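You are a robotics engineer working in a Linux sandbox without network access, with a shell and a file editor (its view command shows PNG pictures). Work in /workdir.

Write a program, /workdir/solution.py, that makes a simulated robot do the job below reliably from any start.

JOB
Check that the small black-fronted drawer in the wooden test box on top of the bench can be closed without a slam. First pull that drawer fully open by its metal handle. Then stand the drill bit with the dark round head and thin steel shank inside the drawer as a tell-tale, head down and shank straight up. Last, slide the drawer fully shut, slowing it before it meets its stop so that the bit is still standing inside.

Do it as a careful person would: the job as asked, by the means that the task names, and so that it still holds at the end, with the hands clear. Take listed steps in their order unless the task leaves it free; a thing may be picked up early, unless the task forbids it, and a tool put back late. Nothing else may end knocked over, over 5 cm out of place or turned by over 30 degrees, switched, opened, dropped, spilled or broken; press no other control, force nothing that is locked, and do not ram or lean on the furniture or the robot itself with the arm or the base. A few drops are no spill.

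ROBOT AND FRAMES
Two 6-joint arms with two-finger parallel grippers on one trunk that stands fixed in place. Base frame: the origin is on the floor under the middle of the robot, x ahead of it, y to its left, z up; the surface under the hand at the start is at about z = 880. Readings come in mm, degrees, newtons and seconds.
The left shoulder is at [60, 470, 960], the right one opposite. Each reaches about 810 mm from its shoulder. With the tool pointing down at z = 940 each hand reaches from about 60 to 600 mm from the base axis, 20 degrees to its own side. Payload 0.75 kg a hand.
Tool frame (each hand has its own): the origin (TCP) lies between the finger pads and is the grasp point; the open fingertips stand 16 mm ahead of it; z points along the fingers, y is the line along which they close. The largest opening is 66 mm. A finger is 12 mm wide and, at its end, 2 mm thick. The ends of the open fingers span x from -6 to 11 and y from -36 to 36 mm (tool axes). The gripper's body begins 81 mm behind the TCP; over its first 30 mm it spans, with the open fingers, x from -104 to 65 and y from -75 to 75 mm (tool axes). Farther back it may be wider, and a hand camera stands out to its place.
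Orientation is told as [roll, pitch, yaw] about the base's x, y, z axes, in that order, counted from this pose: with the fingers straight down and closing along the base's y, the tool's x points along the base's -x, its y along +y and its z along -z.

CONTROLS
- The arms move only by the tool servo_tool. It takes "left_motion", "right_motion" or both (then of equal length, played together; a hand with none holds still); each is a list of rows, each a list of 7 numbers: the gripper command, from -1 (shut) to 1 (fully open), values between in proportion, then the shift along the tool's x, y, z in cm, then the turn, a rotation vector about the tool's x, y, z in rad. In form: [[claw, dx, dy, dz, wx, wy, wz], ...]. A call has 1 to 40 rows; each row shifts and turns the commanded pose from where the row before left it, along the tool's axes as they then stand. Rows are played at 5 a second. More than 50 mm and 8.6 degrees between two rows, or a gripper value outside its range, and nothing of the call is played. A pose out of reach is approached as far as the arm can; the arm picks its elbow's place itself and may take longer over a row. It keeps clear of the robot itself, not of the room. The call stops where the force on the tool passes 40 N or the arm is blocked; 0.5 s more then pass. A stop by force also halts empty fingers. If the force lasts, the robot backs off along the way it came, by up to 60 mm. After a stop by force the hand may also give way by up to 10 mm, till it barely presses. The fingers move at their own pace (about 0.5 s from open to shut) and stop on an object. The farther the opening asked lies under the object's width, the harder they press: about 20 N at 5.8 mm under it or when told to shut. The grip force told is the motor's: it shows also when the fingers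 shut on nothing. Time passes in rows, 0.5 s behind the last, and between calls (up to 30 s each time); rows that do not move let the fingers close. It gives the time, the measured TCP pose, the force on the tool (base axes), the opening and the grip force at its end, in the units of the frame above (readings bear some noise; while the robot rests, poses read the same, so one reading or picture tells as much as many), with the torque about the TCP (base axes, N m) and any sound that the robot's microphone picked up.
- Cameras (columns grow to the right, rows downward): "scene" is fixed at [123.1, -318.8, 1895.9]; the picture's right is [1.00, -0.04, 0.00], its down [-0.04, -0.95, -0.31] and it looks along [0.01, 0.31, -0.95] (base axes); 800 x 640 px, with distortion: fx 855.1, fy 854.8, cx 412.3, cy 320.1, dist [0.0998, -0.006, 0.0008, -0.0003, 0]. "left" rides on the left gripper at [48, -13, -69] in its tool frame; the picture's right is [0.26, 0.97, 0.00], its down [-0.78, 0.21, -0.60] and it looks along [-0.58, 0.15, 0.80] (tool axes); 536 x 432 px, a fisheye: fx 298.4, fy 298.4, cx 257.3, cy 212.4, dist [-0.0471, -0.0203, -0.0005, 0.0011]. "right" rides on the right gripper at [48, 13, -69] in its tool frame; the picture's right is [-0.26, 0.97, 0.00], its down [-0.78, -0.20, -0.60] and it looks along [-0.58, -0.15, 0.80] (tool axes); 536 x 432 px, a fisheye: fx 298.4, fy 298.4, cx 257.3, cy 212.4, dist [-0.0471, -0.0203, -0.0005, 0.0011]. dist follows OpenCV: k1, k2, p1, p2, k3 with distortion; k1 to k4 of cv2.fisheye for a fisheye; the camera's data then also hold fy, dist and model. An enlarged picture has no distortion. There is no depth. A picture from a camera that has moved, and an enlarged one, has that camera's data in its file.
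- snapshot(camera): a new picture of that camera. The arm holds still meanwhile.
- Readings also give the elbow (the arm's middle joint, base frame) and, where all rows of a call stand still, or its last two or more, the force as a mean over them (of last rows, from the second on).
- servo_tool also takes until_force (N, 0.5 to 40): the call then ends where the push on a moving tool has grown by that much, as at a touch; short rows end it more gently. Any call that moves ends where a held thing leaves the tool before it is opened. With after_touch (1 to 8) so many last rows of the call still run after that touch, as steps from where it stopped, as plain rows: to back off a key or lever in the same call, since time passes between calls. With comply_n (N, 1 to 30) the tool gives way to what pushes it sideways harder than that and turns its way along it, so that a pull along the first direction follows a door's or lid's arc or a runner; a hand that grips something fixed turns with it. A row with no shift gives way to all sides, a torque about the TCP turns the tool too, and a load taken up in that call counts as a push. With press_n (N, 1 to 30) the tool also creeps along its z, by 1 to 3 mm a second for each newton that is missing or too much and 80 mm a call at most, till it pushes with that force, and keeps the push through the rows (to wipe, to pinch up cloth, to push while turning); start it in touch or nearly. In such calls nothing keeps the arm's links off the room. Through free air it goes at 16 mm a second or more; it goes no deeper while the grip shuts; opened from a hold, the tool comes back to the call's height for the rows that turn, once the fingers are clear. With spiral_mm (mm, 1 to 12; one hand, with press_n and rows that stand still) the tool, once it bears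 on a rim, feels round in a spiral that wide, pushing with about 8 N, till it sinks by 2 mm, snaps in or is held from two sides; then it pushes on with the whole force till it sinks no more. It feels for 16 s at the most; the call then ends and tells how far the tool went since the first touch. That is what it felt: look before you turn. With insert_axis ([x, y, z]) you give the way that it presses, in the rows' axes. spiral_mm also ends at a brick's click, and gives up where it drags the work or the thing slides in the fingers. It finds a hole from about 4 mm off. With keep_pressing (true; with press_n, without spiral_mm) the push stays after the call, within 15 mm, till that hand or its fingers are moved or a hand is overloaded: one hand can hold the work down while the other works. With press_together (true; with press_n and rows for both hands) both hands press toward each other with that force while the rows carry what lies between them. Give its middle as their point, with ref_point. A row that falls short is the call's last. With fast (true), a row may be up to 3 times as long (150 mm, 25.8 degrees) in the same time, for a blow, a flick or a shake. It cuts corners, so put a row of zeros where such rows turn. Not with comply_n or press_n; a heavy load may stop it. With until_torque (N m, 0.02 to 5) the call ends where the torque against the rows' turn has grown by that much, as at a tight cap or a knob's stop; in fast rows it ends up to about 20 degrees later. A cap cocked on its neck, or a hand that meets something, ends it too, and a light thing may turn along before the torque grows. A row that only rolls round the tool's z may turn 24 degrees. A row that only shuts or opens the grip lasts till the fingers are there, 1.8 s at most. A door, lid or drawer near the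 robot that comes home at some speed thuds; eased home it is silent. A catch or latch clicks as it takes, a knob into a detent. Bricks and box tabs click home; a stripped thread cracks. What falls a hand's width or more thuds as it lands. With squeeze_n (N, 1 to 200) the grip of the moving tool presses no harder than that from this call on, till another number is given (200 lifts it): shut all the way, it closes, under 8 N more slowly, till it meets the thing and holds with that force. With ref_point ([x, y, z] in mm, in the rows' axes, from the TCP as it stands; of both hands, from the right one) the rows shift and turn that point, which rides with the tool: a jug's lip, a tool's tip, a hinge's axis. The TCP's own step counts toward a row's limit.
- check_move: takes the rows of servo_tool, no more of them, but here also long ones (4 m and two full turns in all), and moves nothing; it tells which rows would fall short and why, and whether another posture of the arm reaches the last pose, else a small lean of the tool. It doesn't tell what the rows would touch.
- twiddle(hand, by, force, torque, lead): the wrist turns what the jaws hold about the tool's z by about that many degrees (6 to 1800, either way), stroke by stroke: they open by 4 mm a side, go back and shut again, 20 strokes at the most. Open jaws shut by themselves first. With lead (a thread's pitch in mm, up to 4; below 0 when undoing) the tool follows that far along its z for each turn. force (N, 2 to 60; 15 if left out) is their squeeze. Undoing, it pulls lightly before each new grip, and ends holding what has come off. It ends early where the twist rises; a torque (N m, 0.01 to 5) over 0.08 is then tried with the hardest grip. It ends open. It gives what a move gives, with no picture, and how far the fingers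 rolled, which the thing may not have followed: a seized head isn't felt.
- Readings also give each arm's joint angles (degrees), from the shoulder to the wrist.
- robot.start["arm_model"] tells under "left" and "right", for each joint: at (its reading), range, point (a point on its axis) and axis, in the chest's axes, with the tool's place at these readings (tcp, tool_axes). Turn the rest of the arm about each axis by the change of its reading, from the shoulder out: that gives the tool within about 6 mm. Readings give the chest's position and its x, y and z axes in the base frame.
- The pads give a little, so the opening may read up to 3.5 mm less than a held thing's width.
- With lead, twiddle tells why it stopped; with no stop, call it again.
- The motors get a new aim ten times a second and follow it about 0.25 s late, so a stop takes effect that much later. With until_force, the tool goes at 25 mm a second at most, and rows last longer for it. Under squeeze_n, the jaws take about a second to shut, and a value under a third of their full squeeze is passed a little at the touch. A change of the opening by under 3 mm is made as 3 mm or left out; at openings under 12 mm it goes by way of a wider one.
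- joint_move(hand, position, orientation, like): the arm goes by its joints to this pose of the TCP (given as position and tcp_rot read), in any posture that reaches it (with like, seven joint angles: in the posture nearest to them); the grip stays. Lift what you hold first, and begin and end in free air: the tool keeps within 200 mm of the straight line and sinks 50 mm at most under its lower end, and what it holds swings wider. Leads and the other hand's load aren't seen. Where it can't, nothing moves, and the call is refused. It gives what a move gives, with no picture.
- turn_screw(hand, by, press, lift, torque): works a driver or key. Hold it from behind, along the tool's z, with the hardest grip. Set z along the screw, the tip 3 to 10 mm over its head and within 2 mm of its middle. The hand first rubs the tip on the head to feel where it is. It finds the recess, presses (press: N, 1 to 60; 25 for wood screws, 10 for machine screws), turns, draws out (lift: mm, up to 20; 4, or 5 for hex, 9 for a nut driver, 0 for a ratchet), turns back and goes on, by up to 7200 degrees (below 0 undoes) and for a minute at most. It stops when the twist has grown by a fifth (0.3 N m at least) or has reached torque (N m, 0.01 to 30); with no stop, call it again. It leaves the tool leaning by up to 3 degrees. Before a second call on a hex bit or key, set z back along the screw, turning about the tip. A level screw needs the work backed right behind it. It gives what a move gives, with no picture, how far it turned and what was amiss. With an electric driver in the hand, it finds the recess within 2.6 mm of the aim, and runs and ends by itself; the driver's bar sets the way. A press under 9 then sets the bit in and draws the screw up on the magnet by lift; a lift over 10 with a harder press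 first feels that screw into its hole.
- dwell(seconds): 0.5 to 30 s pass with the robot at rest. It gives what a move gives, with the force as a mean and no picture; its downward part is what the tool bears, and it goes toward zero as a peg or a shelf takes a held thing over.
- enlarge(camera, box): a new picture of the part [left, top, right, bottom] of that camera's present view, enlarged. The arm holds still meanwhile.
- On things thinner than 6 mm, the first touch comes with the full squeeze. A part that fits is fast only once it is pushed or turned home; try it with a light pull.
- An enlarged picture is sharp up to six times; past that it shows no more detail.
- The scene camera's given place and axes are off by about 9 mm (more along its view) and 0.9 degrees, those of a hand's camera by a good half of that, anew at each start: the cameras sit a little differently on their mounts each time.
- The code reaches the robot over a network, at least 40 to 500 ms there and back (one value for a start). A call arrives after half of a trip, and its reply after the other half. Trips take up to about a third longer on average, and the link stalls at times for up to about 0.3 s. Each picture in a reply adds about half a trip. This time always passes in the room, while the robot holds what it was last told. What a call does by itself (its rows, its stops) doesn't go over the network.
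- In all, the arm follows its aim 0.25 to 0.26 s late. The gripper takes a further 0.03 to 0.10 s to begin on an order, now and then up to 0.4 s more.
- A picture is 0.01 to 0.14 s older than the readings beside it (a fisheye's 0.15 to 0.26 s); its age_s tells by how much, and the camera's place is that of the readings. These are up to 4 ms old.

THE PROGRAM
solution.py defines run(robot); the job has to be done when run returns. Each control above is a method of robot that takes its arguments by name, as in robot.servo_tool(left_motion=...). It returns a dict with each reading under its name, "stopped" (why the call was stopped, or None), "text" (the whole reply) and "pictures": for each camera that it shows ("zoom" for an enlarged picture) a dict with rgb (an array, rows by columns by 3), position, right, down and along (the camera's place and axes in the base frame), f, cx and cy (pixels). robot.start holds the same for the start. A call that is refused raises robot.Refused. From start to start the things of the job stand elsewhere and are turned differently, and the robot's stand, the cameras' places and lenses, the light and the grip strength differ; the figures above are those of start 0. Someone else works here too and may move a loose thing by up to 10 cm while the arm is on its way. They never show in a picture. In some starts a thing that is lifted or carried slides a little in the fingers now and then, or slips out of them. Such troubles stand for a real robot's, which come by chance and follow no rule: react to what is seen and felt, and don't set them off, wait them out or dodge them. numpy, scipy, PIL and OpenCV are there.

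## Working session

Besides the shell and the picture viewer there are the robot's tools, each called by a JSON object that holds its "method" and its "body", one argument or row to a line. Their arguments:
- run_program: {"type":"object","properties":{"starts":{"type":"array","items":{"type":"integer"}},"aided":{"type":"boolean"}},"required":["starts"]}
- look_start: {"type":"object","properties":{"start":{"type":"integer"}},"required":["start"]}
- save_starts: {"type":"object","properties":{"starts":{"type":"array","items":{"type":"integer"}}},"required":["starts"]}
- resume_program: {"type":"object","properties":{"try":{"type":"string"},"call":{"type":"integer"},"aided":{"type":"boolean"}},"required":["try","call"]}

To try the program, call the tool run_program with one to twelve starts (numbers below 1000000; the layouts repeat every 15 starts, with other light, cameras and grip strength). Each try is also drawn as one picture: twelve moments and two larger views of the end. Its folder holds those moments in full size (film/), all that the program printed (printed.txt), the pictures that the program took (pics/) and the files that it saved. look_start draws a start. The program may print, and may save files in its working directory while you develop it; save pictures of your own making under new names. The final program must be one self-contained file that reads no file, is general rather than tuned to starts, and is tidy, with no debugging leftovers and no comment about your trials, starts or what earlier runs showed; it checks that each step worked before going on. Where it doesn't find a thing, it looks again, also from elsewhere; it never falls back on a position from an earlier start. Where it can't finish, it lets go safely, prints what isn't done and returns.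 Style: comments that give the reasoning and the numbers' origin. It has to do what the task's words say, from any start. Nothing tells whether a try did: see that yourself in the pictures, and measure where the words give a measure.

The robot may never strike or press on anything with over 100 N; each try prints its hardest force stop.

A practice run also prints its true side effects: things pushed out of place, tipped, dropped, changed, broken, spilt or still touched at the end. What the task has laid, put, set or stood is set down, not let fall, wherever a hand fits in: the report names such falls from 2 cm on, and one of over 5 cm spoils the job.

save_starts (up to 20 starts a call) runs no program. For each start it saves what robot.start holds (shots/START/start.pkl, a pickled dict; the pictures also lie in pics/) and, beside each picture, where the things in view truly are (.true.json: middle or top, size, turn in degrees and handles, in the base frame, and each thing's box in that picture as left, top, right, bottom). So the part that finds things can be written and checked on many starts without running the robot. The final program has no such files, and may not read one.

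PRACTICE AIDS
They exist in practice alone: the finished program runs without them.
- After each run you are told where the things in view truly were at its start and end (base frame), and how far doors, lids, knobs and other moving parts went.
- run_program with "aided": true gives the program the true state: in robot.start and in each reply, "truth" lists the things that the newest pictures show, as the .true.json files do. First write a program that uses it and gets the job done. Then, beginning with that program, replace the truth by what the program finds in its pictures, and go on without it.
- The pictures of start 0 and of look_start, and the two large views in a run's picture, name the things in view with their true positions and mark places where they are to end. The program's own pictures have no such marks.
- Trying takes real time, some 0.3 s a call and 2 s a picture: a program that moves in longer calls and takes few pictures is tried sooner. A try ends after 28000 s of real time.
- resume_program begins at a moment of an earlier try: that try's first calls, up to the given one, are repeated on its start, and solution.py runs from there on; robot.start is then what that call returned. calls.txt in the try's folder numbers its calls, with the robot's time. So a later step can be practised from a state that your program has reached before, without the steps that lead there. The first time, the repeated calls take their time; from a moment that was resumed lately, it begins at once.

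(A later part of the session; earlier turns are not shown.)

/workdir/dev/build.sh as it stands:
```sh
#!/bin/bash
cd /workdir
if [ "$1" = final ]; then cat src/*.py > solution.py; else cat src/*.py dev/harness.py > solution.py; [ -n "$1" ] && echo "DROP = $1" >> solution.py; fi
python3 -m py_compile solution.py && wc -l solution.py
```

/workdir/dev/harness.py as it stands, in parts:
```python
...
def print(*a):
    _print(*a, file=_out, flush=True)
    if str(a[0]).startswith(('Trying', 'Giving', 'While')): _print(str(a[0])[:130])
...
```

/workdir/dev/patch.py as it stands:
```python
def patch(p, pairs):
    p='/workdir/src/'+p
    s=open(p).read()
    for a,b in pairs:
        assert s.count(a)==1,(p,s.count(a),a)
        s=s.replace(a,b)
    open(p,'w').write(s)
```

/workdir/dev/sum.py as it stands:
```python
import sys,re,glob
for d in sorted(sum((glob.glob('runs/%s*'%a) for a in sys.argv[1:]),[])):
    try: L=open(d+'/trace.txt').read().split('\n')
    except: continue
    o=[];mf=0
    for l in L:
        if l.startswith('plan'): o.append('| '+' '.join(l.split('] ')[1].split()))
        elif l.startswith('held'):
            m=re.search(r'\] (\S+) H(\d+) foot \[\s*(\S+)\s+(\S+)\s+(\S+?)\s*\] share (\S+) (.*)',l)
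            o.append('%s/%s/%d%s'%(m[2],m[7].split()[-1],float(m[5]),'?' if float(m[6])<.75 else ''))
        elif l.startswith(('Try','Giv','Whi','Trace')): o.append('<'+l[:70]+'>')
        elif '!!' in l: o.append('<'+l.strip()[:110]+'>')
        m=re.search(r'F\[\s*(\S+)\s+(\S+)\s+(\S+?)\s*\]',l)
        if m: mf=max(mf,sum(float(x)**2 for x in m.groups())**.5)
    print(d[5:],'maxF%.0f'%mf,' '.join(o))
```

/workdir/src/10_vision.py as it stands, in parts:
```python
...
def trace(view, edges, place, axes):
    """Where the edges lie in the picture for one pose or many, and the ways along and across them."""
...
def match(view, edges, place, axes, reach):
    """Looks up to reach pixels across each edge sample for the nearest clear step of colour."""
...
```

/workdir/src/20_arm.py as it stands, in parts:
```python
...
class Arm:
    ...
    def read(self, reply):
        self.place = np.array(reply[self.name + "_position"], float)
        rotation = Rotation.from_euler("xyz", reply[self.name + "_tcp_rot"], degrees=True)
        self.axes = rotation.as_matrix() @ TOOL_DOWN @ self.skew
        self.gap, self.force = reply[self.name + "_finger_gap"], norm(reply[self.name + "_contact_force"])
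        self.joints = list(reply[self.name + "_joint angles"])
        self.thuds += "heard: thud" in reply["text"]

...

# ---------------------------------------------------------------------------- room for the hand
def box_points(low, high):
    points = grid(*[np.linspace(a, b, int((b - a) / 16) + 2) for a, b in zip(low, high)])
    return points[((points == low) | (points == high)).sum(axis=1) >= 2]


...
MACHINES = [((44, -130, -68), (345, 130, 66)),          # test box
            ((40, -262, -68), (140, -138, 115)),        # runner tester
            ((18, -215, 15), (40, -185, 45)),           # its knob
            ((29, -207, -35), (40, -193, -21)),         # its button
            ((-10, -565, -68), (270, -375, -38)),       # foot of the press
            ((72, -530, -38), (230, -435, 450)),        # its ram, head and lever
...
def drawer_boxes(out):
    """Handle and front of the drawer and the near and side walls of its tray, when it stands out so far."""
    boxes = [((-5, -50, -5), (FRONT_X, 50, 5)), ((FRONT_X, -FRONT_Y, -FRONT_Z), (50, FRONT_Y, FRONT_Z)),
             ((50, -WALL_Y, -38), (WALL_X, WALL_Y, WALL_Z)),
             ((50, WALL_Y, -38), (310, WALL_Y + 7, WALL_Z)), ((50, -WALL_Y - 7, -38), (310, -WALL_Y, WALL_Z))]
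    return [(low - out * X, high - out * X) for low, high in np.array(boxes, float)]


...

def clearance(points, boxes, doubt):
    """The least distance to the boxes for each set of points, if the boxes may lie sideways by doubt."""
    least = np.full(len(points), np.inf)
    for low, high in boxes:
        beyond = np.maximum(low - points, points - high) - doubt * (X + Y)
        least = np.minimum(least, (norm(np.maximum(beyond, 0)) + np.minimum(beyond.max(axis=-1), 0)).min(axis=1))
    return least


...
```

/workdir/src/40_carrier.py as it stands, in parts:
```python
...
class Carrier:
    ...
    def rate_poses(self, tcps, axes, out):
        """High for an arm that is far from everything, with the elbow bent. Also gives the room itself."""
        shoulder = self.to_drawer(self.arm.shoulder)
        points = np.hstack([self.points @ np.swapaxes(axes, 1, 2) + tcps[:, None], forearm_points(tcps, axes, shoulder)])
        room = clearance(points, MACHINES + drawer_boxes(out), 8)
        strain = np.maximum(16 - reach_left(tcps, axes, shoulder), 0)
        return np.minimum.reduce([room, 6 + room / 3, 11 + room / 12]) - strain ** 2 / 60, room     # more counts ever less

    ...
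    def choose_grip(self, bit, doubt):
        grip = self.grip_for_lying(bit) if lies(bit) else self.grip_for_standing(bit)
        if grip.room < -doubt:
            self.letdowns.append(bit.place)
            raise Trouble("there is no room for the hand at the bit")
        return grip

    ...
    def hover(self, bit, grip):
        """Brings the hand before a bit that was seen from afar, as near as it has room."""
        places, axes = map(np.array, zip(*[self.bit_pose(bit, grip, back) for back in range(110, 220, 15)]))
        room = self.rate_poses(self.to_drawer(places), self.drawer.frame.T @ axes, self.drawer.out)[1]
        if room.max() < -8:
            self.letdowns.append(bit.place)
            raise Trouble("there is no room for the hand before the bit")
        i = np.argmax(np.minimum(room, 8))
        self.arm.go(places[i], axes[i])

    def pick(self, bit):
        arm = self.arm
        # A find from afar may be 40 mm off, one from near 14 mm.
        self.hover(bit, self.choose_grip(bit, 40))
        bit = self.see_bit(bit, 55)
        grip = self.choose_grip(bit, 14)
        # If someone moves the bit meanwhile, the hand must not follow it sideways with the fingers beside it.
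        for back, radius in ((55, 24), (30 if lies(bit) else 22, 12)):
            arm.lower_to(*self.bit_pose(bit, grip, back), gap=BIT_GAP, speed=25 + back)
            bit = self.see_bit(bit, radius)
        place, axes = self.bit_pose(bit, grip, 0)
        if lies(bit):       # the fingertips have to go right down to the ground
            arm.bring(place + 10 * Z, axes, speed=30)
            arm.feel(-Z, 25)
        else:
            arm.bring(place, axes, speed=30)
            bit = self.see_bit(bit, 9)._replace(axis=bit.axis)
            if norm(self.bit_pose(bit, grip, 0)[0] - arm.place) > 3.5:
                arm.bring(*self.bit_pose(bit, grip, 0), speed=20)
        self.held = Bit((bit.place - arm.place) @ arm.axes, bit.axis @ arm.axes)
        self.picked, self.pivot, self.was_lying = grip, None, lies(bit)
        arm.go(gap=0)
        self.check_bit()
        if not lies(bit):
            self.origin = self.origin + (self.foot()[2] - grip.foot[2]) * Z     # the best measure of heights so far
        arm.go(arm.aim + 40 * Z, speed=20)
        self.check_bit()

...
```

{"method": "run_program", "body": {
  "starts": [162,163,166,167,169,171],
  "aided": true
}}

```text
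start 162: the program ran to its end; ended at 449 s after 197 calls; force stops 0; side effects: none; picture: runs/047_start162/film.png
truly, at the start (base frame, mm): test drawer middle [523.0, 160.0, 937.0], slid to 0.0 (shut 0.0, open 220.0); 26 mm cup bit middle [308.0, -256.0, 914.0], turned 130.0 degrees; runner tester switch middle [397.0, -40.0, 978.0], turned to -0.0 degrees (shut 0.0, open 90.0); runner tester zero button middle [403.0, -40.0, 920.0], slid to -0.0 (shut 0.0, open 5.0); branding press ram middle [469.0, -310.0, 1043.0], slid to -0.0 (shut 0.0, open 44.0); grooved carcass middle [370.0, 502.0, 927.0], turned 180.0 degrees; blank plaque middle [289.0, -407.0, 889.0], turned -90.0 degrees; dowels drawer middle [444.0, 94.0, 716.0], slid to 0.0 (shut 0.0, open 336.0); die heater switch middle [347.0, -465.0, 928.0], turned to -0.0 degrees (shut 0.0, open 90.0)
truly, at the end (base frame, mm): test drawer middle [523.0, 160.0, 937.0], slid to -0.0 (shut 0.0, open 220.0); 26 mm cup bit middle [580.0, 164.0, 953.0], turned -43.0 degrees; runner tester switch middle [397.0, -40.0, 978.0], turned to -0.0 degrees (shut 0.0, open 90.0); runner tester zero button middle [403.0, -40.0, 920.0], slid to -0.0 (shut 0.0, open 5.0); branding press ram middle [469.0, -310.0, 1043.0], slid to -0.0 (shut 0.0, open 44.0); dowels drawer middle [444.0, 94.0, 716.0], slid to 0.0 (shut 0.0, open 336.0); grooved carcass middle [370.0, 502.0, 927.0], turned 180.0 degrees; blank plaque middle [289.0, -407.0, 889.0], turned -90.0 degrees; branding press lever middle [473.0, -365.0, 1280.0], turned to -0.0 degrees (shut 0.0, open 80.0); die heater switch middle [347.0, -465.0, 928.0], turned to -0.0 degrees (shut 0.0, open 90.0)
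truly, parts that move: test drawer slides from 0 (shut) to 220 (open) mm: 0 at the start, 0 to 220 on the way, -0 at the end; runner tester switch turns from 0 (shut) to 90 (open) degrees: -0 at the start, -0 to -0 on the way, -0 at the end; runner tester zero button slides from 0 (shut) to 5 (open) mm: -0 at the start, -0 to -0 on the way, -0 at the end; branding press ram slides from 0 (shut) to 44 (open) mm: -0 at the start, -0 to -0 on the way, -0 at the end; dowels drawer slides from 0 (shut) to 336 (open) mm: 0 at the start, 0 to 0 on the way, 0 at the end; die heater switch turns from 0 (shut) to 90 (open) degrees: -0 at the start, -0 to -0 on the way, -0 at the end; branding press lever turns from 0 (shut) to 80 (open) degrees: -0 at the start, -0 to -0 on the way, -0 at the end; screws drawer slides from 0 (shut) to 336 (open) mm: 0 at the start, 0 to 0 on the way, 0 at the end
Trying again: stopped in row 9 (right hand): the held thing left the tool; the commanded pose is now the measured one.
Trying again: forced drop.
Trying again: the bit is not where it was seen.
Trying again: the bit is not where it was seen.

start 163: the program ran to its end; ended at 347 s after 200 calls; force stops 0; side effects: none; picture: runs/047_start163/film.png
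truly, at the start (base frame, mm): test drawer middle [623.0, 60.0, 937.0], slid to 0.0 (shut 0.0, open 220.0); 26 mm cup bit middle [365.0, -89.0, 914.0], turned -100.0 degrees; runner tester switch middle [497.0, -140.0, 978.0], turned to -0.0 degrees (shut 0.0, open 90.0); blank plaque middle [389.0, -281.0, 889.0], turned -90.0 degrees; runner tester zero button middle [503.0, -140.0, 920.0], slid to -0.0 (shut 0.0, open 5.0); grooved carcass middle [470.0, 402.0, 927.0], turned 180.0 degrees
truly, at the end (base frame, mm): test drawer middle [623.0, 60.0, 937.0], slid to -0.0 (shut 0.0, open 220.0); 26 mm cup bit middle [676.0, 52.0, 953.0], turned 57.0 degrees; runner tester switch middle [497.0, -140.0, 978.0], turned to -0.0 degrees (shut 0.0, open 90.0); blank plaque middle [389.0, -281.0, 889.0], turned -90.0 degrees; runner tester zero button middle [503.0, -140.0, 920.0], slid to -0.0 (shut 0.0, open 5.0); branding press ram middle [569.0, -410.0, 1043.0], slid to -0.0 (shut 0.0, open 44.0); dowels drawer middle [544.0, -6.0, 716.0], slid to 0.0 (shut 0.0, open 336.0); grooved carcass middle [470.0, 402.0, 927.0], turned 180.0 degrees; branding press lever middle [573.0, -465.0, 1280.0], turned to -0.0 degrees (shut 0.0, open 80.0); die heater switch middle [447.0, -565.0, 928.0], turned to -0.0 degrees (shut 0.0, open 90.0)
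truly, parts that move: test drawer slides from 0 (shut) to 220 (open) mm: 0 at the start, 0 to 220 on the way, -0 at the end; runner tester switch turns from 0 (shut) to 90 (open) degrees: -0 at the start, -0 to -0 on the way, -0 at the end; runner tester zero button slides from 0 (shut) to 5 (open) mm: -0 at the start, -0 to -0 on the way, -0 at the end; branding press ram slides from 0 (shut) to 44 (open) mm: -0 at the start, -0 to -0 on the way, -0 at the end; dowels drawer slides from 0 (shut) to 336 (open) mm: 0 at the start, 0 to 0 on the way, 0 at the end; branding press lever turns from 0 (shut) to 80 (open) degrees: -0 at the start, -0 to -0 on the way, -0 at the end; die heater switch turns from 0 (shut) to 90 (open) degrees: -0 at the start, -0 to -0 on the way, -0 at the end; screws drawer slides from 0 (shut) to 336 (open) mm: 0 at the start, 0 to 0 on the way, 0 at the end
Trying again: forced drop.
Trying again: the bit is not seen standing in the drawer.

start 166: the program ran to its end; ended at 505 s after 204 calls; force stops 0; side effects: cup bit tipped; cup bit was dropped, not set down; 26 mm cup bit was let fall 7 cm into its place; picture: runs/047_start166/film.png
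truly, at the start (base frame, mm): test drawer middle [523.0, 160.0, 937.0], slid to 0.0 (shut 0.0, open 220.0); 26 mm cup bit middle [261.0, -328.0, 914.0], turned 126.0 degrees; runner tester switch middle [397.0, -40.0, 978.0], turned to -0.0 degrees (shut 0.0, open 90.0); runner tester zero button middle [403.0, -40.0, 920.0], slid to -0.0 (shut 0.0, open 5.0); branding press ram middle [469.0, -310.0, 1043.0], slid to -0.0 (shut 0.0, open 44.0); blank plaque middle [289.0, -442.0, 889.0], turned -90.0 degrees; dowels drawer middle [444.0, 94.0, 716.0], slid to 0.0 (shut 0.0, open 336.0); branding press lever middle [473.0, -365.0, 1280.0], turned to -0.0 degrees (shut 0.0, open 80.0); die heater switch middle [347.0, -465.0, 928.0], turned to -0.0 degrees (shut 0.0, open 90.0)
truly, at the end (base frame, mm): test drawer middle [303.0, 160.0, 937.0], slid to 220.0 (shut 0.0, open 220.0); 26 mm cup bit middle [239.0, 201.0, 929.0], turned -174.0 degrees; test drawer tray top [319.0, 160.0, 919.0], turned -90.0 degrees; runner tester switch middle [397.0, -40.0, 978.0], turned to -0.0 degrees (shut 0.0, open 90.0); runner tester zero button middle [403.0, -40.0, 920.0], slid to -0.0 (shut 0.0, open 5.0); branding press ram middle [469.0, -310.0, 1043.0], slid to -0.0 (shut 0.0, open 44.0); blank plaque middle [289.0, -442.0, 889.0], turned -90.0 degrees; branding press lever middle [473.0, -365.0, 1280.0], turned to -0.0 degrees (shut 0.0, open 80.0); die heater switch middle [347.0, -465.0, 928.0], turned to -0.0 degrees (shut 0.0, open 90.0); dowels drawer middle [444.0, 94.0, 716.0], slid to 0.0 (shut 0.0, open 336.0)
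truly, parts that move: test drawer slides from 0 (shut) to 220 (open) mm: 0 at the start, 0 to 220 on the way, 220 at the end; runner tester switch turns from 0 (shut) to 90 (open) degrees: -0 at the start, -0 to -0 on the way, -0 at the end; runner tester zero button slides from 0 (shut) to 5 (open) mm: -0 at the start, -0 to -0 on the way, -0 at the end; branding press ram slides from 0 (shut) to 44 (open) mm: -0 at the start, -0 to -0 on the way, -0 at the end; dowels drawer slides from 0 (shut) to 336 (open) mm: 0 at the start, 0 to 0 on the way, 0 at the end; branding press lever turns from 0 (shut) to 80 (open) degrees: -0 at the start, -0 to -0 on the way, -0 at the end; die heater switch turns from 0 (shut) to 90 (open) degrees: -0 at the start, -0 to -0 on the way, -0 at the end; screws drawer slides from 0 (shut) to 336 (open) mm: 0 at the start, 0 to 0 on the way, 0 at the end
Trying again: forced drop.
Trying again: the bit is not where it was seen.
Trying again: there is no room for the hand at the bit.
Trying again: there is no room for the hand at the bit.
Trying again: the bit is not where it was seen.
Trying again: the bit is not where it was seen.
Trying again: the bit is not where it was seen.
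Trying again: there is no room for the hand at the bit.
Trying again: the bit is not where it was seen.
Giving up: the bit was not found. Not done: the bit does not stand in the drawer; the drawer is not shut on the bit.

start 167: the program ran to its end; ended at 343 s after 179 calls; force stops 0; side effects: none; picture: runs/047_start167/film.png
truly, at the start (base frame, mm): test drawer middle [623.0, 160.0, 937.0], slid to 0.0 (shut 0.0, open 220.0); 26 mm cup bit middle [481.0, -5.0, 914.0], turned -17.0 degrees; runner tester switch middle [497.0, -40.0, 978.0], turned to -0.0 degrees (shut 0.0, open 90.0); blank plaque middle [389.0, -209.0, 889.0], turned -90.0 degrees; runner tester zero button middle [503.0, -40.0, 920.0], slid to -0.0 (shut 0.0, open 5.0); grooved carcass middle [470.0, 502.0, 927.0], turned 180.0 degrees; branding press ram middle [569.0, -310.0, 1043.0], slid to -0.0 (shut 0.0, open 44.0); white divider middle [470.0, 692.0, 887.0], turned 180.0 degrees
truly, at the end (base frame, mm): test drawer middle [623.0, 160.0, 937.0], slid to -0.0 (shut 0.0, open 220.0); 26 mm cup bit middle [676.0, 160.0, 953.0], turned 36.0 degrees; runner tester switch middle [497.0, -40.0, 978.0], turned to -0.0 degrees (shut 0.0, open 90.0); blank plaque middle [389.0, -209.0, 889.0], turned -90.0 degrees; runner tester zero button middle [503.0, -40.0, 920.0], slid to -0.0 (shut 0.0, open 5.0); branding press ram middle [569.0, -310.0, 1043.0], slid to -0.0 (shut 0.0, open 44.0); dowels drawer middle [544.0, 94.0, 716.0], slid to 0.0 (shut 0.0, open 336.0); branding press lever middle [573.0, -365.0, 1280.0], turned to -0.0 degrees (shut 0.0, open 80.0); die heater switch middle [447.0, -465.0, 928.0], turned to -0.0 degrees (shut 0.0,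 open 90.0)
truly, parts that move: test drawer slides from 0 (shut) to 220 (open) mm: 0 at the start, 0 to 220 on the way, -0 at the end; runner tester switch turns from 0 (shut) to 90 (open) degrees: -0 at the start, -0 to -0 on the way, -0 at the end; runner tester zero button slides from 0 (shut) to 5 (open) mm: -0 at the start, -0 to -0 on the way, -0 at the end; branding press ram slides from 0 (shut) to 44 (open) mm: -0 at the start, -0 to -0 on the way, -0 at the end; die heater switch turns from 0 (shut) to 90 (open) degrees: -0 at the start, -0 to -0 on the way, -0 at the end; branding press lever turns from 0 (shut) to 80 (open) degrees: -0 at the start, -0 to -0 on the way, -0 at the end; dowels drawer slides from 0 (shut) to 336 (open) mm: 0 at the start, 0 to 0 on the way, 0 at the end; thickness gauge ram slides from 0 (shut) to 45 (open) mm: 0 at the start, 0 to 0 on the way, 0 at the end
Trying again: forced drop.

start 169: the program ran to its end; ended at 362 s after 204 calls; force stops 0; side effects: none; picture: runs/047_start169/film.png
truly, at the start (base frame, mm): test drawer middle [623.0, 60.0, 937.0], slid to 0.0 (shut 0.0, open 220.0); 26 mm cup bit middle [391.0, -118.0, 914.0], turned 97.0 degrees; runner tester switch middle [497.0, -140.0, 978.0], turned to -0.0 degrees (shut 0.0, open 90.0); blank plaque middle [389.0, -219.0, 889.0], turned -90.0 degrees; runner tester zero button middle [503.0, -140.0, 920.0], slid to -0.0 (shut 0.0, open 5.0); grooved carcass middle [470.0, 402.0, 927.0], turned 180.0 degrees; branding press ram middle [569.0, -410.0, 1043.0], slid to -0.0 (shut 0.0, open 44.0)
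truly, at the end (base frame, mm): test drawer middle [623.0, 60.0, 937.0], slid to -0.0 (shut 0.0, open 220.0); 26 mm cup bit middle [677.0, 59.0, 953.0], turned -103.0 degrees; runner tester switch middle [497.0, -140.0, 978.0], turned to -0.0 degrees (shut 0.0, open 90.0); blank plaque middle [389.0, -219.0, 889.0], turned -90.0 degrees; runner tester zero button middle [503.0, -140.0, 920.0], slid to -0.0 (shut 0.0, open 5.0); dowels drawer middle [544.0, -6.0, 716.0], slid to 0.0 (shut 0.0, open 336.0); branding press ram middle [569.0, -410.0, 1043.0], slid to -0.0 (shut 0.0, open 44.0); grooved carcass middle [470.0, 402.0, 927.0], turned 180.0 degrees; die heater switch middle [447.0, -565.0, 928.0], turned to -0.0 degrees (shut 0.0, open 90.0); branding press lever middle [573.0, -465.0, 1280.0], turned to -0.0 degrees (shut 0.0, open 80.0)
truly, parts that move: test drawer slides from 0 (shut) to 220 (open) mm: 0 at the start, 0 to 220 on the way, -0 at the end; runner tester switch turns from 0 (shut) to 90 (open) degrees: -0 at the start, -0 to -0 on the way, -0 at the end; runner tester zero button slides from 0 (shut) to 5 (open) mm: -0 at the start, -0 to -0 on the way, -0 at the end; branding press ram slides from 0 (shut) to 44 (open) mm: -0 at the start, -0 to -0 on the way, -0 at the end; die heater switch turns from 0 (shut) to 90 (open) degrees: -0 at the start, -0 to -0 on the way, -0 at the end; dowels drawer slides from 0 (shut) to 336 (open) mm: 0 at the start, 0 to 0 on the way, 0 at the end; screws drawer slides from 0 (shut) to 336 (open) mm: 0 at the start, 0 to 0 on the way, 0 at the end; branding press lever turns from 0 (shut) to 80 (open) degrees: -0 at the start, -0 to -0 on the way, -0 at the end
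Trying again: forced drop.
Trying again: the bit is not seen standing in the drawer.

start 171: the program ran to its end; ended at 480 s after 200 calls; force stops 5, the hardest at 40 N; side effects: cup bit tipped; cup bit was dropped, not set down; 26 mm cup bit was let fall 7 cm into its place; picture: runs/047_start171/film.png
truly, at the start (base frame, mm): test drawer middle [523.0, 160.0, 937.0], slid to 0.0 (shut 0.0, open 220.0); 26 mm cup bit middle [359.0, -197.0, 914.0], turned 110.0 degrees; runner tester switch middle [397.0, -40.0, 978.0], turned to -0.0 degrees (shut 0.0, open 90.0); runner tester zero button middle [403.0, -40.0, 920.0], slid to -0.0 (shut 0.0, open 5.0); grooved carcass middle [370.0, 502.0, 927.0], turned 180.0 degrees; branding press ram middle [469.0, -310.0, 1043.0], slid to -0.0 (shut 0.0, open 44.0); dowels drawer middle [444.0, 94.0, 716.0], slid to 0.0 (shut 0.0, open 336.0)
truly, at the end (base frame, mm): test drawer middle [303.0, 160.0, 937.0], slid to 220.0 (shut 0.0, open 220.0); 26 mm cup bit middle [271.0, 90.0, 929.0], turned 111.0 degrees; test drawer tray top [319.0, 160.0, 919.0], turned -90.0 degrees; runner tester switch middle [397.0, -40.0, 978.0], turned to -0.0 degrees (shut 0.0, open 90.0); branding press ram middle [469.0, -310.0, 1043.0], slid to -0.0 (shut 0.0, open 44.0); grooved carcass middle [370.0, 502.0, 927.0], turned 180.0 degrees; branding press lever middle [473.0, -365.0, 1280.0], turned to -0.0 degrees (shut 0.0, open 80.0); die heater switch middle [347.0, -465.0, 928.0], turned to -0.0 degrees (shut 0.0, open 90.0); dowels drawer middle [444.0, 94.0, 716.0], slid to 0.0 (shut 0.0, open 336.0); blank plaque middle [289.0, -480.0, 889.0], turned -90.0 degrees
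truly, parts that move: test drawer slides from 0 (shut) to 220 (open) mm: 0 at the start, 0 to 220 on the way, 220 at the end; runner tester switch turns from 0 (shut) to 90 (open) degrees: -0 at the start, -0 to -0 on the way, -0 at the end; runner tester zero button slides from 0 (shut) to 5 (open) mm: -0 at the start, -0 to -0 on the way, -0 at the end; branding press ram slides from 0 (shut) to 44 (open) mm: -0 at the start, -0 to -0 on the way, -0 at the end; dowels drawer slides from 0 (shut) to 336 (open) mm: 0 at the start, 0 to 0 on the way, 0 at the end; die heater switch turns from 0 (shut) to 90 (open) degrees: -0 at the start, -0 to -0 on the way, -0 at the end; branding press lever turns from 0 (shut) to 80 (open) degrees: -0 at the start, -0 to -0 on the way, -0 at the end; thickness gauge ram slides from 0 (shut) to 45 (open) mm: 0 at the start, 0 to 0 on the way, 0 at the end
Trying again: forced drop.
Trying again: stopped in row 3 (left hand): the force on the tool passed its limit at 40 N (the readings are from after the stop);
Trying again: stopped in row 3 (left hand): the held thing left the tool; the commanded pose is now the measured one.
Trying again: the bit was not found.
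Trying again: stopped in row 3 (left hand): the force on the tool passed its limit at 40 N (the readings are from after the stop);
Trying again: stopped in row 2 (left hand): the force on the tool passed its limit at 40 N (the readings are from after the stop);
Trying again: stopped in row 8 (left hand): the force on the tool passed its limit at 40 N (the readings are from after the stop);
Trying again: the bit was not found.
Trying again: stopped in row 3 (left hand): the force on the tool passed its limit at 40 N (the readings are from after the stop);
Giving up: stopped in row 2 (left hand): the held thing left the tool; the commanded pose is now the measured one. Not done: the b
```

```bash
cd /workdir; python3 dev/sum.py 047 | cut -c1-1100; awk '/forced drop/{f=1} f' runs/047_start171/trace.txt | grep -v "bit err" | head -60 | cut -c1-190
```

```text
047_start162 maxF33 | h10 t34 H52 room19.8 s0 | h15 t34 H44 room20.5 s0 44/1/-70 44/1/-41 <!! 51 stopped in row 9 (right hand): the held thing left the tool; the commanded pose is now the measured one > <Trying again: stopped in row 9 (right hand): the held thing left the t> | h50 t34 H44 room31.0 s0 | h50 t34 H44 room30.6 s0 44/0/-70 44/2/-40 46/3/-41 45/2/17 <!! 78 None ['right hand out of reach, approached as far as the arm can: row 4 (row 4: the arm is stretched; sh> <!! 80 None ['right hand out of reach, approached as far as the arm can: row 1 (row 1: the arm is stretched; sh> <Trying again: forced drop.> <!! 82 None ['right hand out of reach, approached as far as the arm can: row 2 (row 2: the arm is stretched; sh> <!! 83 None ['right hand out of reach, approached as far as the arm can: row 7 (row 7: the arm is stretched; sh> <!! 84 None ['right hand out of reach, approached as far as the arm can: row 1 (row 1: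 the arm is stretched; sh> <!! 86 None ['right hand out of reach, approached as far as the arm can: row 2 (row 2: the arm is stretched; sh> <!! 87 None ['right hand out o
047_start163 maxF38 | h25 t34 H36 room91.5 s0 | h25 t34 H36 room88.5 s0 36/1/-74 35/2/-46 36/1/-45 36/2/-41 36/4/-35 36/3/20 <Trying again: forced drop.> | h47 t35 H46 room-10.3 s-20 | h49 t35 H46 room-3.7 s-10 46/98/-16 46/98/7 46/98/24 <!! 105 None ['left hand out of reach, approached as far as the arm can: row 6 (row 6: the arm is stretched; sh> <!! 107 None ['left hand out of reach, approached as far as the arm can: row 1 (row 1: the arm is stretched; sh> <!! 108 None ['left hand out of reach, approached as far as the arm can: row 1 (row 1: the arm is stretched; sh> <!! 109 None ['left hand out of reach, approached as far as the arm can: row 1 (row 1: the arm is stretched; sh> <Trying again: the bit is not seen standing in the drawer.> | h54 t-15 H46 room6.0 s0 | h53 t-15 H46 room8.1 s-10 46/98/-8 46/97/10 46/82/31 46/20/13 46/19/3 46/19/-33?
047_start166 maxF31 | h0 t34 H44 room54.3 s0 | h0 t34 H44 room61.6 s0 44/1/-69 44/1/-29 45/7/-37? 44/6/24 <Trying again: forced drop.> | h-81 t0 H46 room-9.7 s-20 <Trying again: the bit is not where it was seen.> <Trying again: there is no room for the hand at the bit.> <Trying again: there is no room for the hand at the bit.> | h-88 t0 H46 room-7.5 s-10 <Trying again: the bit is not where it was seen.> | h-88 t0 H46 room-6.6 s-10 <Trying again: the bit is not where it was seen.> | h-88 t0 H46 room-8.0 s-10 <Trying again: the bit is not where it was seen.> | h-87 t0 H46 room-6.7 s-20 <Trying again: there is no room for the hand at the bit.> | h-88 t0 H46 room-7.9 s-20 <Trying again: the bit is not where it was seen.> <Giving up: the bit was not found. Not done: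 the bit does not stand in >
047_start167 maxF29 | h0 t48 H36 room-2.8 s0 | h-5 t48 H52 room-0.6 s0 52/2/-73 52/0/-47? 72/1/-68 72/2/-51 72/2/-44 72/0/-38 72/1/-47 73/0/-67? | h65 t42 H52 room48.6 s0 | h60 t42 H52 room50.2 s0 52/2/-64 51/2/-50 52/8/-34 52/8/21 <Trying again: forced drop.> | h0 t18 H44 room9.3 s0 | h0 t12 H36 room9.0 s0 36/1/-35? 32/3/-2 32/1/-10 32/2/-5 32/2/-13 32/0/-24
047_start169 maxF35 | h25 t34 H36 room48.2 s0 | h25 t34 H36 room57.4 s0 36/0/-72 35/1/-36 35/2/-45 35/2/-42 36/2/-39 36/3/18 <!! 61 None ['right hand out of reach, approached as far as the arm can: row 2 (row 2: the arm is stretched; sh> <!! 63 None ['right hand out of reach, approached as far as the arm can: row 1 (row 1: the arm is stretched; sh> <Trying again: forced drop.> | h-121 t35 H46 room-2.0 s0 | h-120 t35 H46 room-0.7 s0 46/98/-12? 46/99/8 46/99/8 <!! 113 None ['left hand out of reach, approached as far as the arm can: row 6 (row 6: the arm is stretched; sh> <!! 115 None ['left hand out of reach, approached as far as the arm can: row 1 (row 1: the arm is stretched; sh> <!! 116 None ['left hand out of reach, approached as far as the arm can: row 1 (row 1: the arm is stretched; sh> <!! 117 None ['left hand out of reach, approached as far as the arm can: row 1 (row 1: the arm is stretched; sh> <Trying again: the bit is not seen standing in the drawer.> | h55 t-15 H46 room7.7 s0 | h53 t-15 H46 room5.6 s-10 46/98/-12 46/98/12 46/83/17 46/21/-6 46/21/-10 46/20/-29?
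047_start171 maxF40 | h40 t28 H52 room10.3 s0 | h40 t28 H52 room10.3 s0 52/0/-71 52/1/-44 53/2/-44 53/1/-39 53/4/23 <!! 63 None ['right hand out of reach, approached as far as the arm can: row 2 (row 2: the arm is stretched; sh> <!! 65 None ['right hand out of reach, approached as far as the arm can: row 1 (row 1: the arm is stretched; sh> <Trying again: forced drop.> <!! 67 None ['right hand out of reach, approached as far as the arm can: row 2 (row 2: the arm is stretched; sh> <!! 68 None ['right hand out of reach, approached as far as the arm can: row 4 (row 4: the arm is stretched; sh> <!! 69 None ['right hand out of reach, approached as far as the arm can: row 1 (row 1: the arm is stretched; sh> <!! 71 None ['right hand out of reach, approached as far as the arm can: row 2 (row 2: the arm is stretched; sh> <!! 72 None ['right hand out of reach, approached as far as the arm can: row 3 (row 3: the arm is stretched; sh> | h-154 t-15 H46 room-17.6 s0 | h-154 t-15 H46 room-12.4 s-20 <!! 87 stopped in row 3 (left hand): the force on the tool passed its limit at 40 N (the readings are 
Trying again: forced drop.
   !! 67 None ['right hand out of reach, approached as far as the arm can: row 2 (row 2: the arm is stretched; short by 7.0 mm and 0.0 degrees)']
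 67 R withdraw<rise            t125 p[ 282.8  106.3 1032. ] lag[0. 0. 0.] r0.0 F[-4 -7 -2] g0.0 f22
   !! 68 None ['right hand out of reach, approached as far as the arm can: row 4 (row 4: the arm is stretched; short by 11.0 mm and 0.0 degrees)']
 68 R withdraw<rise            t126 p[ 284.9   96.2 1033.1] lag[0. 0. 0.] r0.0 F[ 0  0 -7] g0.0 f22
   !! 69 None ['right hand out of reach, approached as far as the arm can: row 1 (row 1: the arm is stretched; short by 12.0 mm and 0.0 degrees)']
 69 R rise<after_trouble_with_bit t127 p[ 284.3   95.3 1035.4] lag[0. 0. 0.] r0.0 F[ 0  2 -7] g0.0 f22
 70 R after_trouble_with_bit<persist t128 p[ 284.6   95.4 1036.1] lag[-0.3 -0.1 -0.7] r0.1 F[ 0  2 -6] g0.0 f22
   !! 71 None ['right hand out of reach, approached as far as the arm can: row 2 (row 2: the arm is stretched; short by 5.0 mm and 0.0 degrees)']
 71 R withdraw<rise            t129 p[ 283.5   93.3 1042.3] lag[0. 0. 0.] r0.0 F[ 0  0 -5] g0.0 f22
   !! 72 None ['right hand out of reach, approached as far as the arm can: row 3 (row 3: the arm is stretched; short by 10.0 mm and 0.0 degrees)']
 72 R withdraw<rise            t131 p[ 282.4   84.7 1055. ] lag[0. 0. 0.] r0.0 F[ 1  3 -7] g0.0 f22
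 73 R rise<find_in_tray        t132 p[ 281.7   82.5 1058.7] lag[0.7 2.2 2. ] r0.0 F[ 1  4 -7] g0.0 f22
 74 R watch_bench<find_in_tray t136 p[ 216.8 -122.7 1094.3] lag[ 1.8  1.4 -8.6] r2.0 F[ 5 17  6] g65.7 f0
 75 L find_in_tray<put_bit_in  t137 p[  84.2  219.8 1073.5] lag[ 0.8 -0.8  9.4] r1.8 F[ 0 -2 -8] g44.5 f0
 76 L find_in_tray<put_bit_in  t140 p[ 277.6  211.4 1074.1] lag[ 3.  -2.5  1.6] r0.6 F[-10   8  -9] g66.0 f0
 78 L find_in_tray<put_bit_in  t147 p[ 235.5  156.8 1065. ] lag[ 0.1 -2.9  0.7] r0.3 F[-6 13 -9] g66.0 f0
 80 R watch_bench<put_bit_in   t159 p[ 214.1 -324.2 1090.6] lag[ 4.5  2.9 -4.9] r3.0 F[ 5 10  7] g65.7 f0
plan r-19.1 [-55.9 -56.6 -28.5] h-154 t-15 H46 room-17.6 s0
 81 L hover<pick               t165 p[ 252.2   70.  1031. ] lag[-0.4 -0.9  0.5] r0.5 F[-4 18 -8] g66.0 f0
plan r-17.9 [-57.3 -49.6 -21.1] h-154 t-15 H46 room-12.4 s-20
 83 L lower_to<pick            t168 p[263.1  59.2 974.5] lag[ 3.3  1.4 -1.5] r1.0 F[-10  21  -5] g32.2 f1
 85 L lower_to<pick            t171 p[261.5  60.5 956.3] lag[ 1.3  8.2 -3.7] r2.2 F[  8 -26  12] g33.8 f9
   !! 87 stopped in row 3 (left hand): the force on the tool passed its limit at 40 N (the readings are from after the stop); the commanded pose is now the measured one []
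 87 L bring<pick               t172 p[259.5  60.7 954.1] lag[0. 0. 0.] r0.0 F[-8 20 -9] g33.0 f8
Trying again: stopped in row 3 (left hand): the force on the tool passed its limit at 40 N (the readings are from after the stop); the commanded pose is now the measured one.
 88 R after_trouble_with_bit<persist t174 p[ 214.  -326.6 1089.6] lag[ 4.6  5.3 -3.9] r2.7 F[ 0 -2 -3] g65.7 f0
   !! 89 stopped in row 3 (left hand): the held thing left the tool; the commanded pose is now the measured one []
 89 L withdraw<rise            t175 p[259.4  59.2 961.6] lag[0. 0. 0.] r0.0 F[  4 -13   6] g32.2 f0
Trying again: stopped in row 3 (left hand): the held thing left the tool; the commanded pose is now the measured one.
 90 R after_trouble_with_bit<persist t176 p[ 214.  -326.6 1089.8] lag[ 4.6  5.3 -4.1] r2.7 F[ 0 -1 -2] g65.7 f0
 91 L withdraw<rise            t178 p[258.2  60.4 963.6] lag[ 1.2 -1.2  6. ] r0.6 F[-3 12 -8] g32.2 f0
 92 L withdraw<rise            t179 p[257.7  57.8 976. ] lag[ 0.6 -2.2  2.9] r0.2 F[-6 16 -6] g32.2 f0
 93 L rise<after_trouble_with_bit t181 p[ 257.6   56.9 1069.1] lag[ 0.7 -1.3 -3.4] r0.7 F[-10  29 -14] g32.2 f0
 94 L after_trouble_with_bit<persist t182 p[ 257.6   56.8 1069.2] lag[ 0.7 -1.2 -3.5] r0.7 F[ -9  27 -12] g32.2 f0
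 95 R watch_bench<find_in_tray t185 p[ 213.9 -130.6 1099.3] lag[  4.7   9.3 -13.6] r2.4 F[ -3 -15 -11] g65.7 f0
 96 L find_in_tray<put_bit_in  t188 p[ 281.   208.6 1071.8] lag[-0.4  0.3  3.9] r1.4 F[ 10 -11   5] g66.0 f0
 98 L find_in_tray<put_bit_in  t195 p[ 235.   156.3 1069.4] lag[ 0.6 -2.4 -3.7] r0.7 F[-5 13 -9] g66.0 f0
100 L wait_by_handle<put_bit_in t204 p[  78.8  221.9 1077.2] lag[ 2.8  0.3 -0.4] r0.3 F[ -4 -14   3] g66.0 f0
101 L wait_by_handle<put_bit_in t205 p[  81.9  225.2 1023. ] lag[-0.3 -3.  -6.2] r1.2 F[-1  0  7] g66.0 f0
102 R watch_bench<find_on_bench t206 p[ 212.8 -128.2 1100.3] lag[  5.8   6.9 -14.6] r2.4 F[-1 -4  0] g65.7 f0
104 R watch_bench<find_on_bench t213 p[ 215.5 -323.7 1087.5] lag[ 3.1  2.4 -1.8] r2.4 F[ 6 10  8] g65.7 f0
106 R watch_bench<find_on_bench t221 p[ 237.9  -78.  1100.4] lag[  0.7   6.7 -14.7] r2.5 F[ -5 -16 -12] g65.7 f0
108 R watch_bench<find_on_bench t229 p[ 264.7 -221.6 1089.7] lag[ 3.9  0.3 -4. ] r1.8 F[ 7 15  8] g65.7 f0
Trying again: the bit was not found.
110 R after_trouble_with_bit<persist t236 p[ 264.4 -222.6 1089.7] lag[ 4.2  1.3 -4. ] r1.8 F[5 9 3] g65.7 f0
111 R watch_bench<find_in_tray t237 p[ 215.5 -130.  1096.8] lag[  3.1   8.7 -11.1] r2.0 F[ -4 -15  -9] g65.7 f0
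112 L find_in_tray<put_bit_in  t239 p[  80.7  223.4 1071.8] lag[ 0.9 -1.2  5. ] r1.0 F[ 1 -2 -9] g66.0 f0
113 L find_in_tray<put_bit_in  t241 p[ 279.   210.9 1078.1] lag[ 1.6 -2.  -2.4] r0.6 F[-9  7 -9] g66.0 f0
115 L find_in_tray<put_bit_in  t249 p[ 236.5  157.7 1067.4] lag[-0.9 -3.8 -1.7] r0.7 F[-5 13 -9] g66.0 f0
117 R watch_bench<put_bit_in   t262 p[ 215.9 -321.1 1087.9] lag[ 2.7 -0.2 -2.2] r2.7 F[ 5 10  7] g65.7 f0
plan r-19.0 [-55.8 -56.8 -29.1] h-153 t-15 H46 room-17.5 s0
118 L hover<pick               t268 p[ 251.9   71.2 1033.4] lag[ 0.1 -2.5 -2.4] r0.8 F[-5 18 -8] g66.0 f0
plan r-18.9 [-58.5 -49.9 -20.3] h-154 t-15 H46 room-13.4 s-20
120 L lower_to<pick            t271 p[263.2  58.9 978. ] lag[ 1.9  1.4 -3.7] r0.9 F[-9 23 -6] g32.0 f0
122 L lower_to<pick            t274 p[259.4  61.  954.5] lag[ 3.   8.  -2.4] r2.3 F[  7 -22   5] g34.3 f12
   !! 124 stopped in row 3 (left hand): the force on the tool passed its limit at 40 N (the readings are from after the stop); the commanded pose is now the measured one []
124 L bring<pick               t275 p[258.9  60.2 954.9] lag[0. 0. 0.] r0.0 F[-7 17 -8] g32.5 f9
Trying again: stopped in row 3 (left hand): the force on the tool passed its limit at 40 N (the readings are from after the stop); the commanded pose is now the measured one.
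125 R after_trouble_with_bit<persist t276 p[ 215.2 -323.  1086.6] lag[ 3.4  1.7 -0.9] r2.4 F[ 1 -2 -2] g65.7 f0
```

```bash
cd /workdir; python3 - <<'E'
import glob,re
for d in sorted(glob.glob('runs/0[34]*')):
    try: L=open(d+'/trace.txt').read().split('\n')
    except: continue
    for i,l in enumerate(L):
        m=re.match(r'plan .* room(\S+)',l)
        if m and float(m[1])<-3:
            nxt=[x for x in L[i+1:i+60] if not 'bit err' in x]
            if not nxt or 'lower_to' not in nxt[0]: continue
            res=next((x for x in nxt if x.startswith(('held','Trying','Giving'))),'')
            print(d[5:],nxt[0].split()[1],l[l.index('] ')+2:],'->',res[:70])
E
```

```text
041_start162 R h90 t28 H52 room-3.6 s0 -> Trying again: the bit is not where it was seen.
041_start162 R h90 t28 H52 room-3.6 s0 -> Trying again: the bit is not where it was seen.
041_start162 R h90 t28 H52 room-3.6 s0 -> Trying again: the bit is not where it was seen.
047_start162 L h0 t26 H36 room-5.8 s0 -> Trying again: the bit is not where it was seen.
047_start162 L h0 t26 H36 room-4.9 s0 -> Trying again: the bit is not where it was seen.
047_start163 L h49 t35 H46 room-3.7 s-10 -> held [ 31.5  -0.6 -16.2] 134.7 H46 foot [ -9.5  17.  -16.3] share 0.76
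047_start171 L h-154 t-15 H46 room-12.4 s-20 -> Trying again: stopped in row 3 (left hand): the force on the tool pass
047_start171 L h-154 t-15 H46 room-13.4 s-20 -> Trying again: stopped in row 3 (left hand): the force on the tool pass
047_start171 L h-154 t-15 H46 room-13.3 s-20 -> Trying again: stopped in row 2 (left hand): the force on the tool pass
047_start171 L h-154 t-15 H46 room-13.5 s-20 -> Trying again: stopped in row 3 (left hand): the force on the tool pass
```

```bash
cd /workdir; python3 - <<'E'
import sys; sys.path.insert(0,'dev')
from patch import patch
patch('40_carrier.py',[("""        # A find from afar may be 40 mm off, one from near 14 mm.
""","""        # A find from afar may be 40 mm off; from near, only a grip is tried at which the hand touches nothing.
"""),("grip = self.choose_grip(bit, 14)","grip = self.choose_grip(bit, DOUBT)"),
("room = clearance(points, MACHINES + drawer_boxes(out), 8)","room = clearance(points, MACHINES + drawer_boxes(out))"),
("if room.max() < -8:","if room.max() < -DOUBT:")])
patch('20_arm.py',[('''def clearance(points, boxes, doubt):
    """The least distance to the boxes for each set of points, if the boxes may lie sideways by doubt."""''','''def clearance(points, boxes):
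    """The least distance to the boxes for each set of points."""'''),("- doubt * (X + Y)","- DOUBT * (X + Y)"),
('''# ---------------------------------------------------------------------------- room for the hand
''','''# ---------------------------------------------------------------------------- room for the hand
DOUBT = 8       # by so much the fixed things may stand aside of where the arm's readings put them


''')])
E
dev/build.sh "(1,0.5,15,(15,40))"
```

```text
1463 solution.py
```

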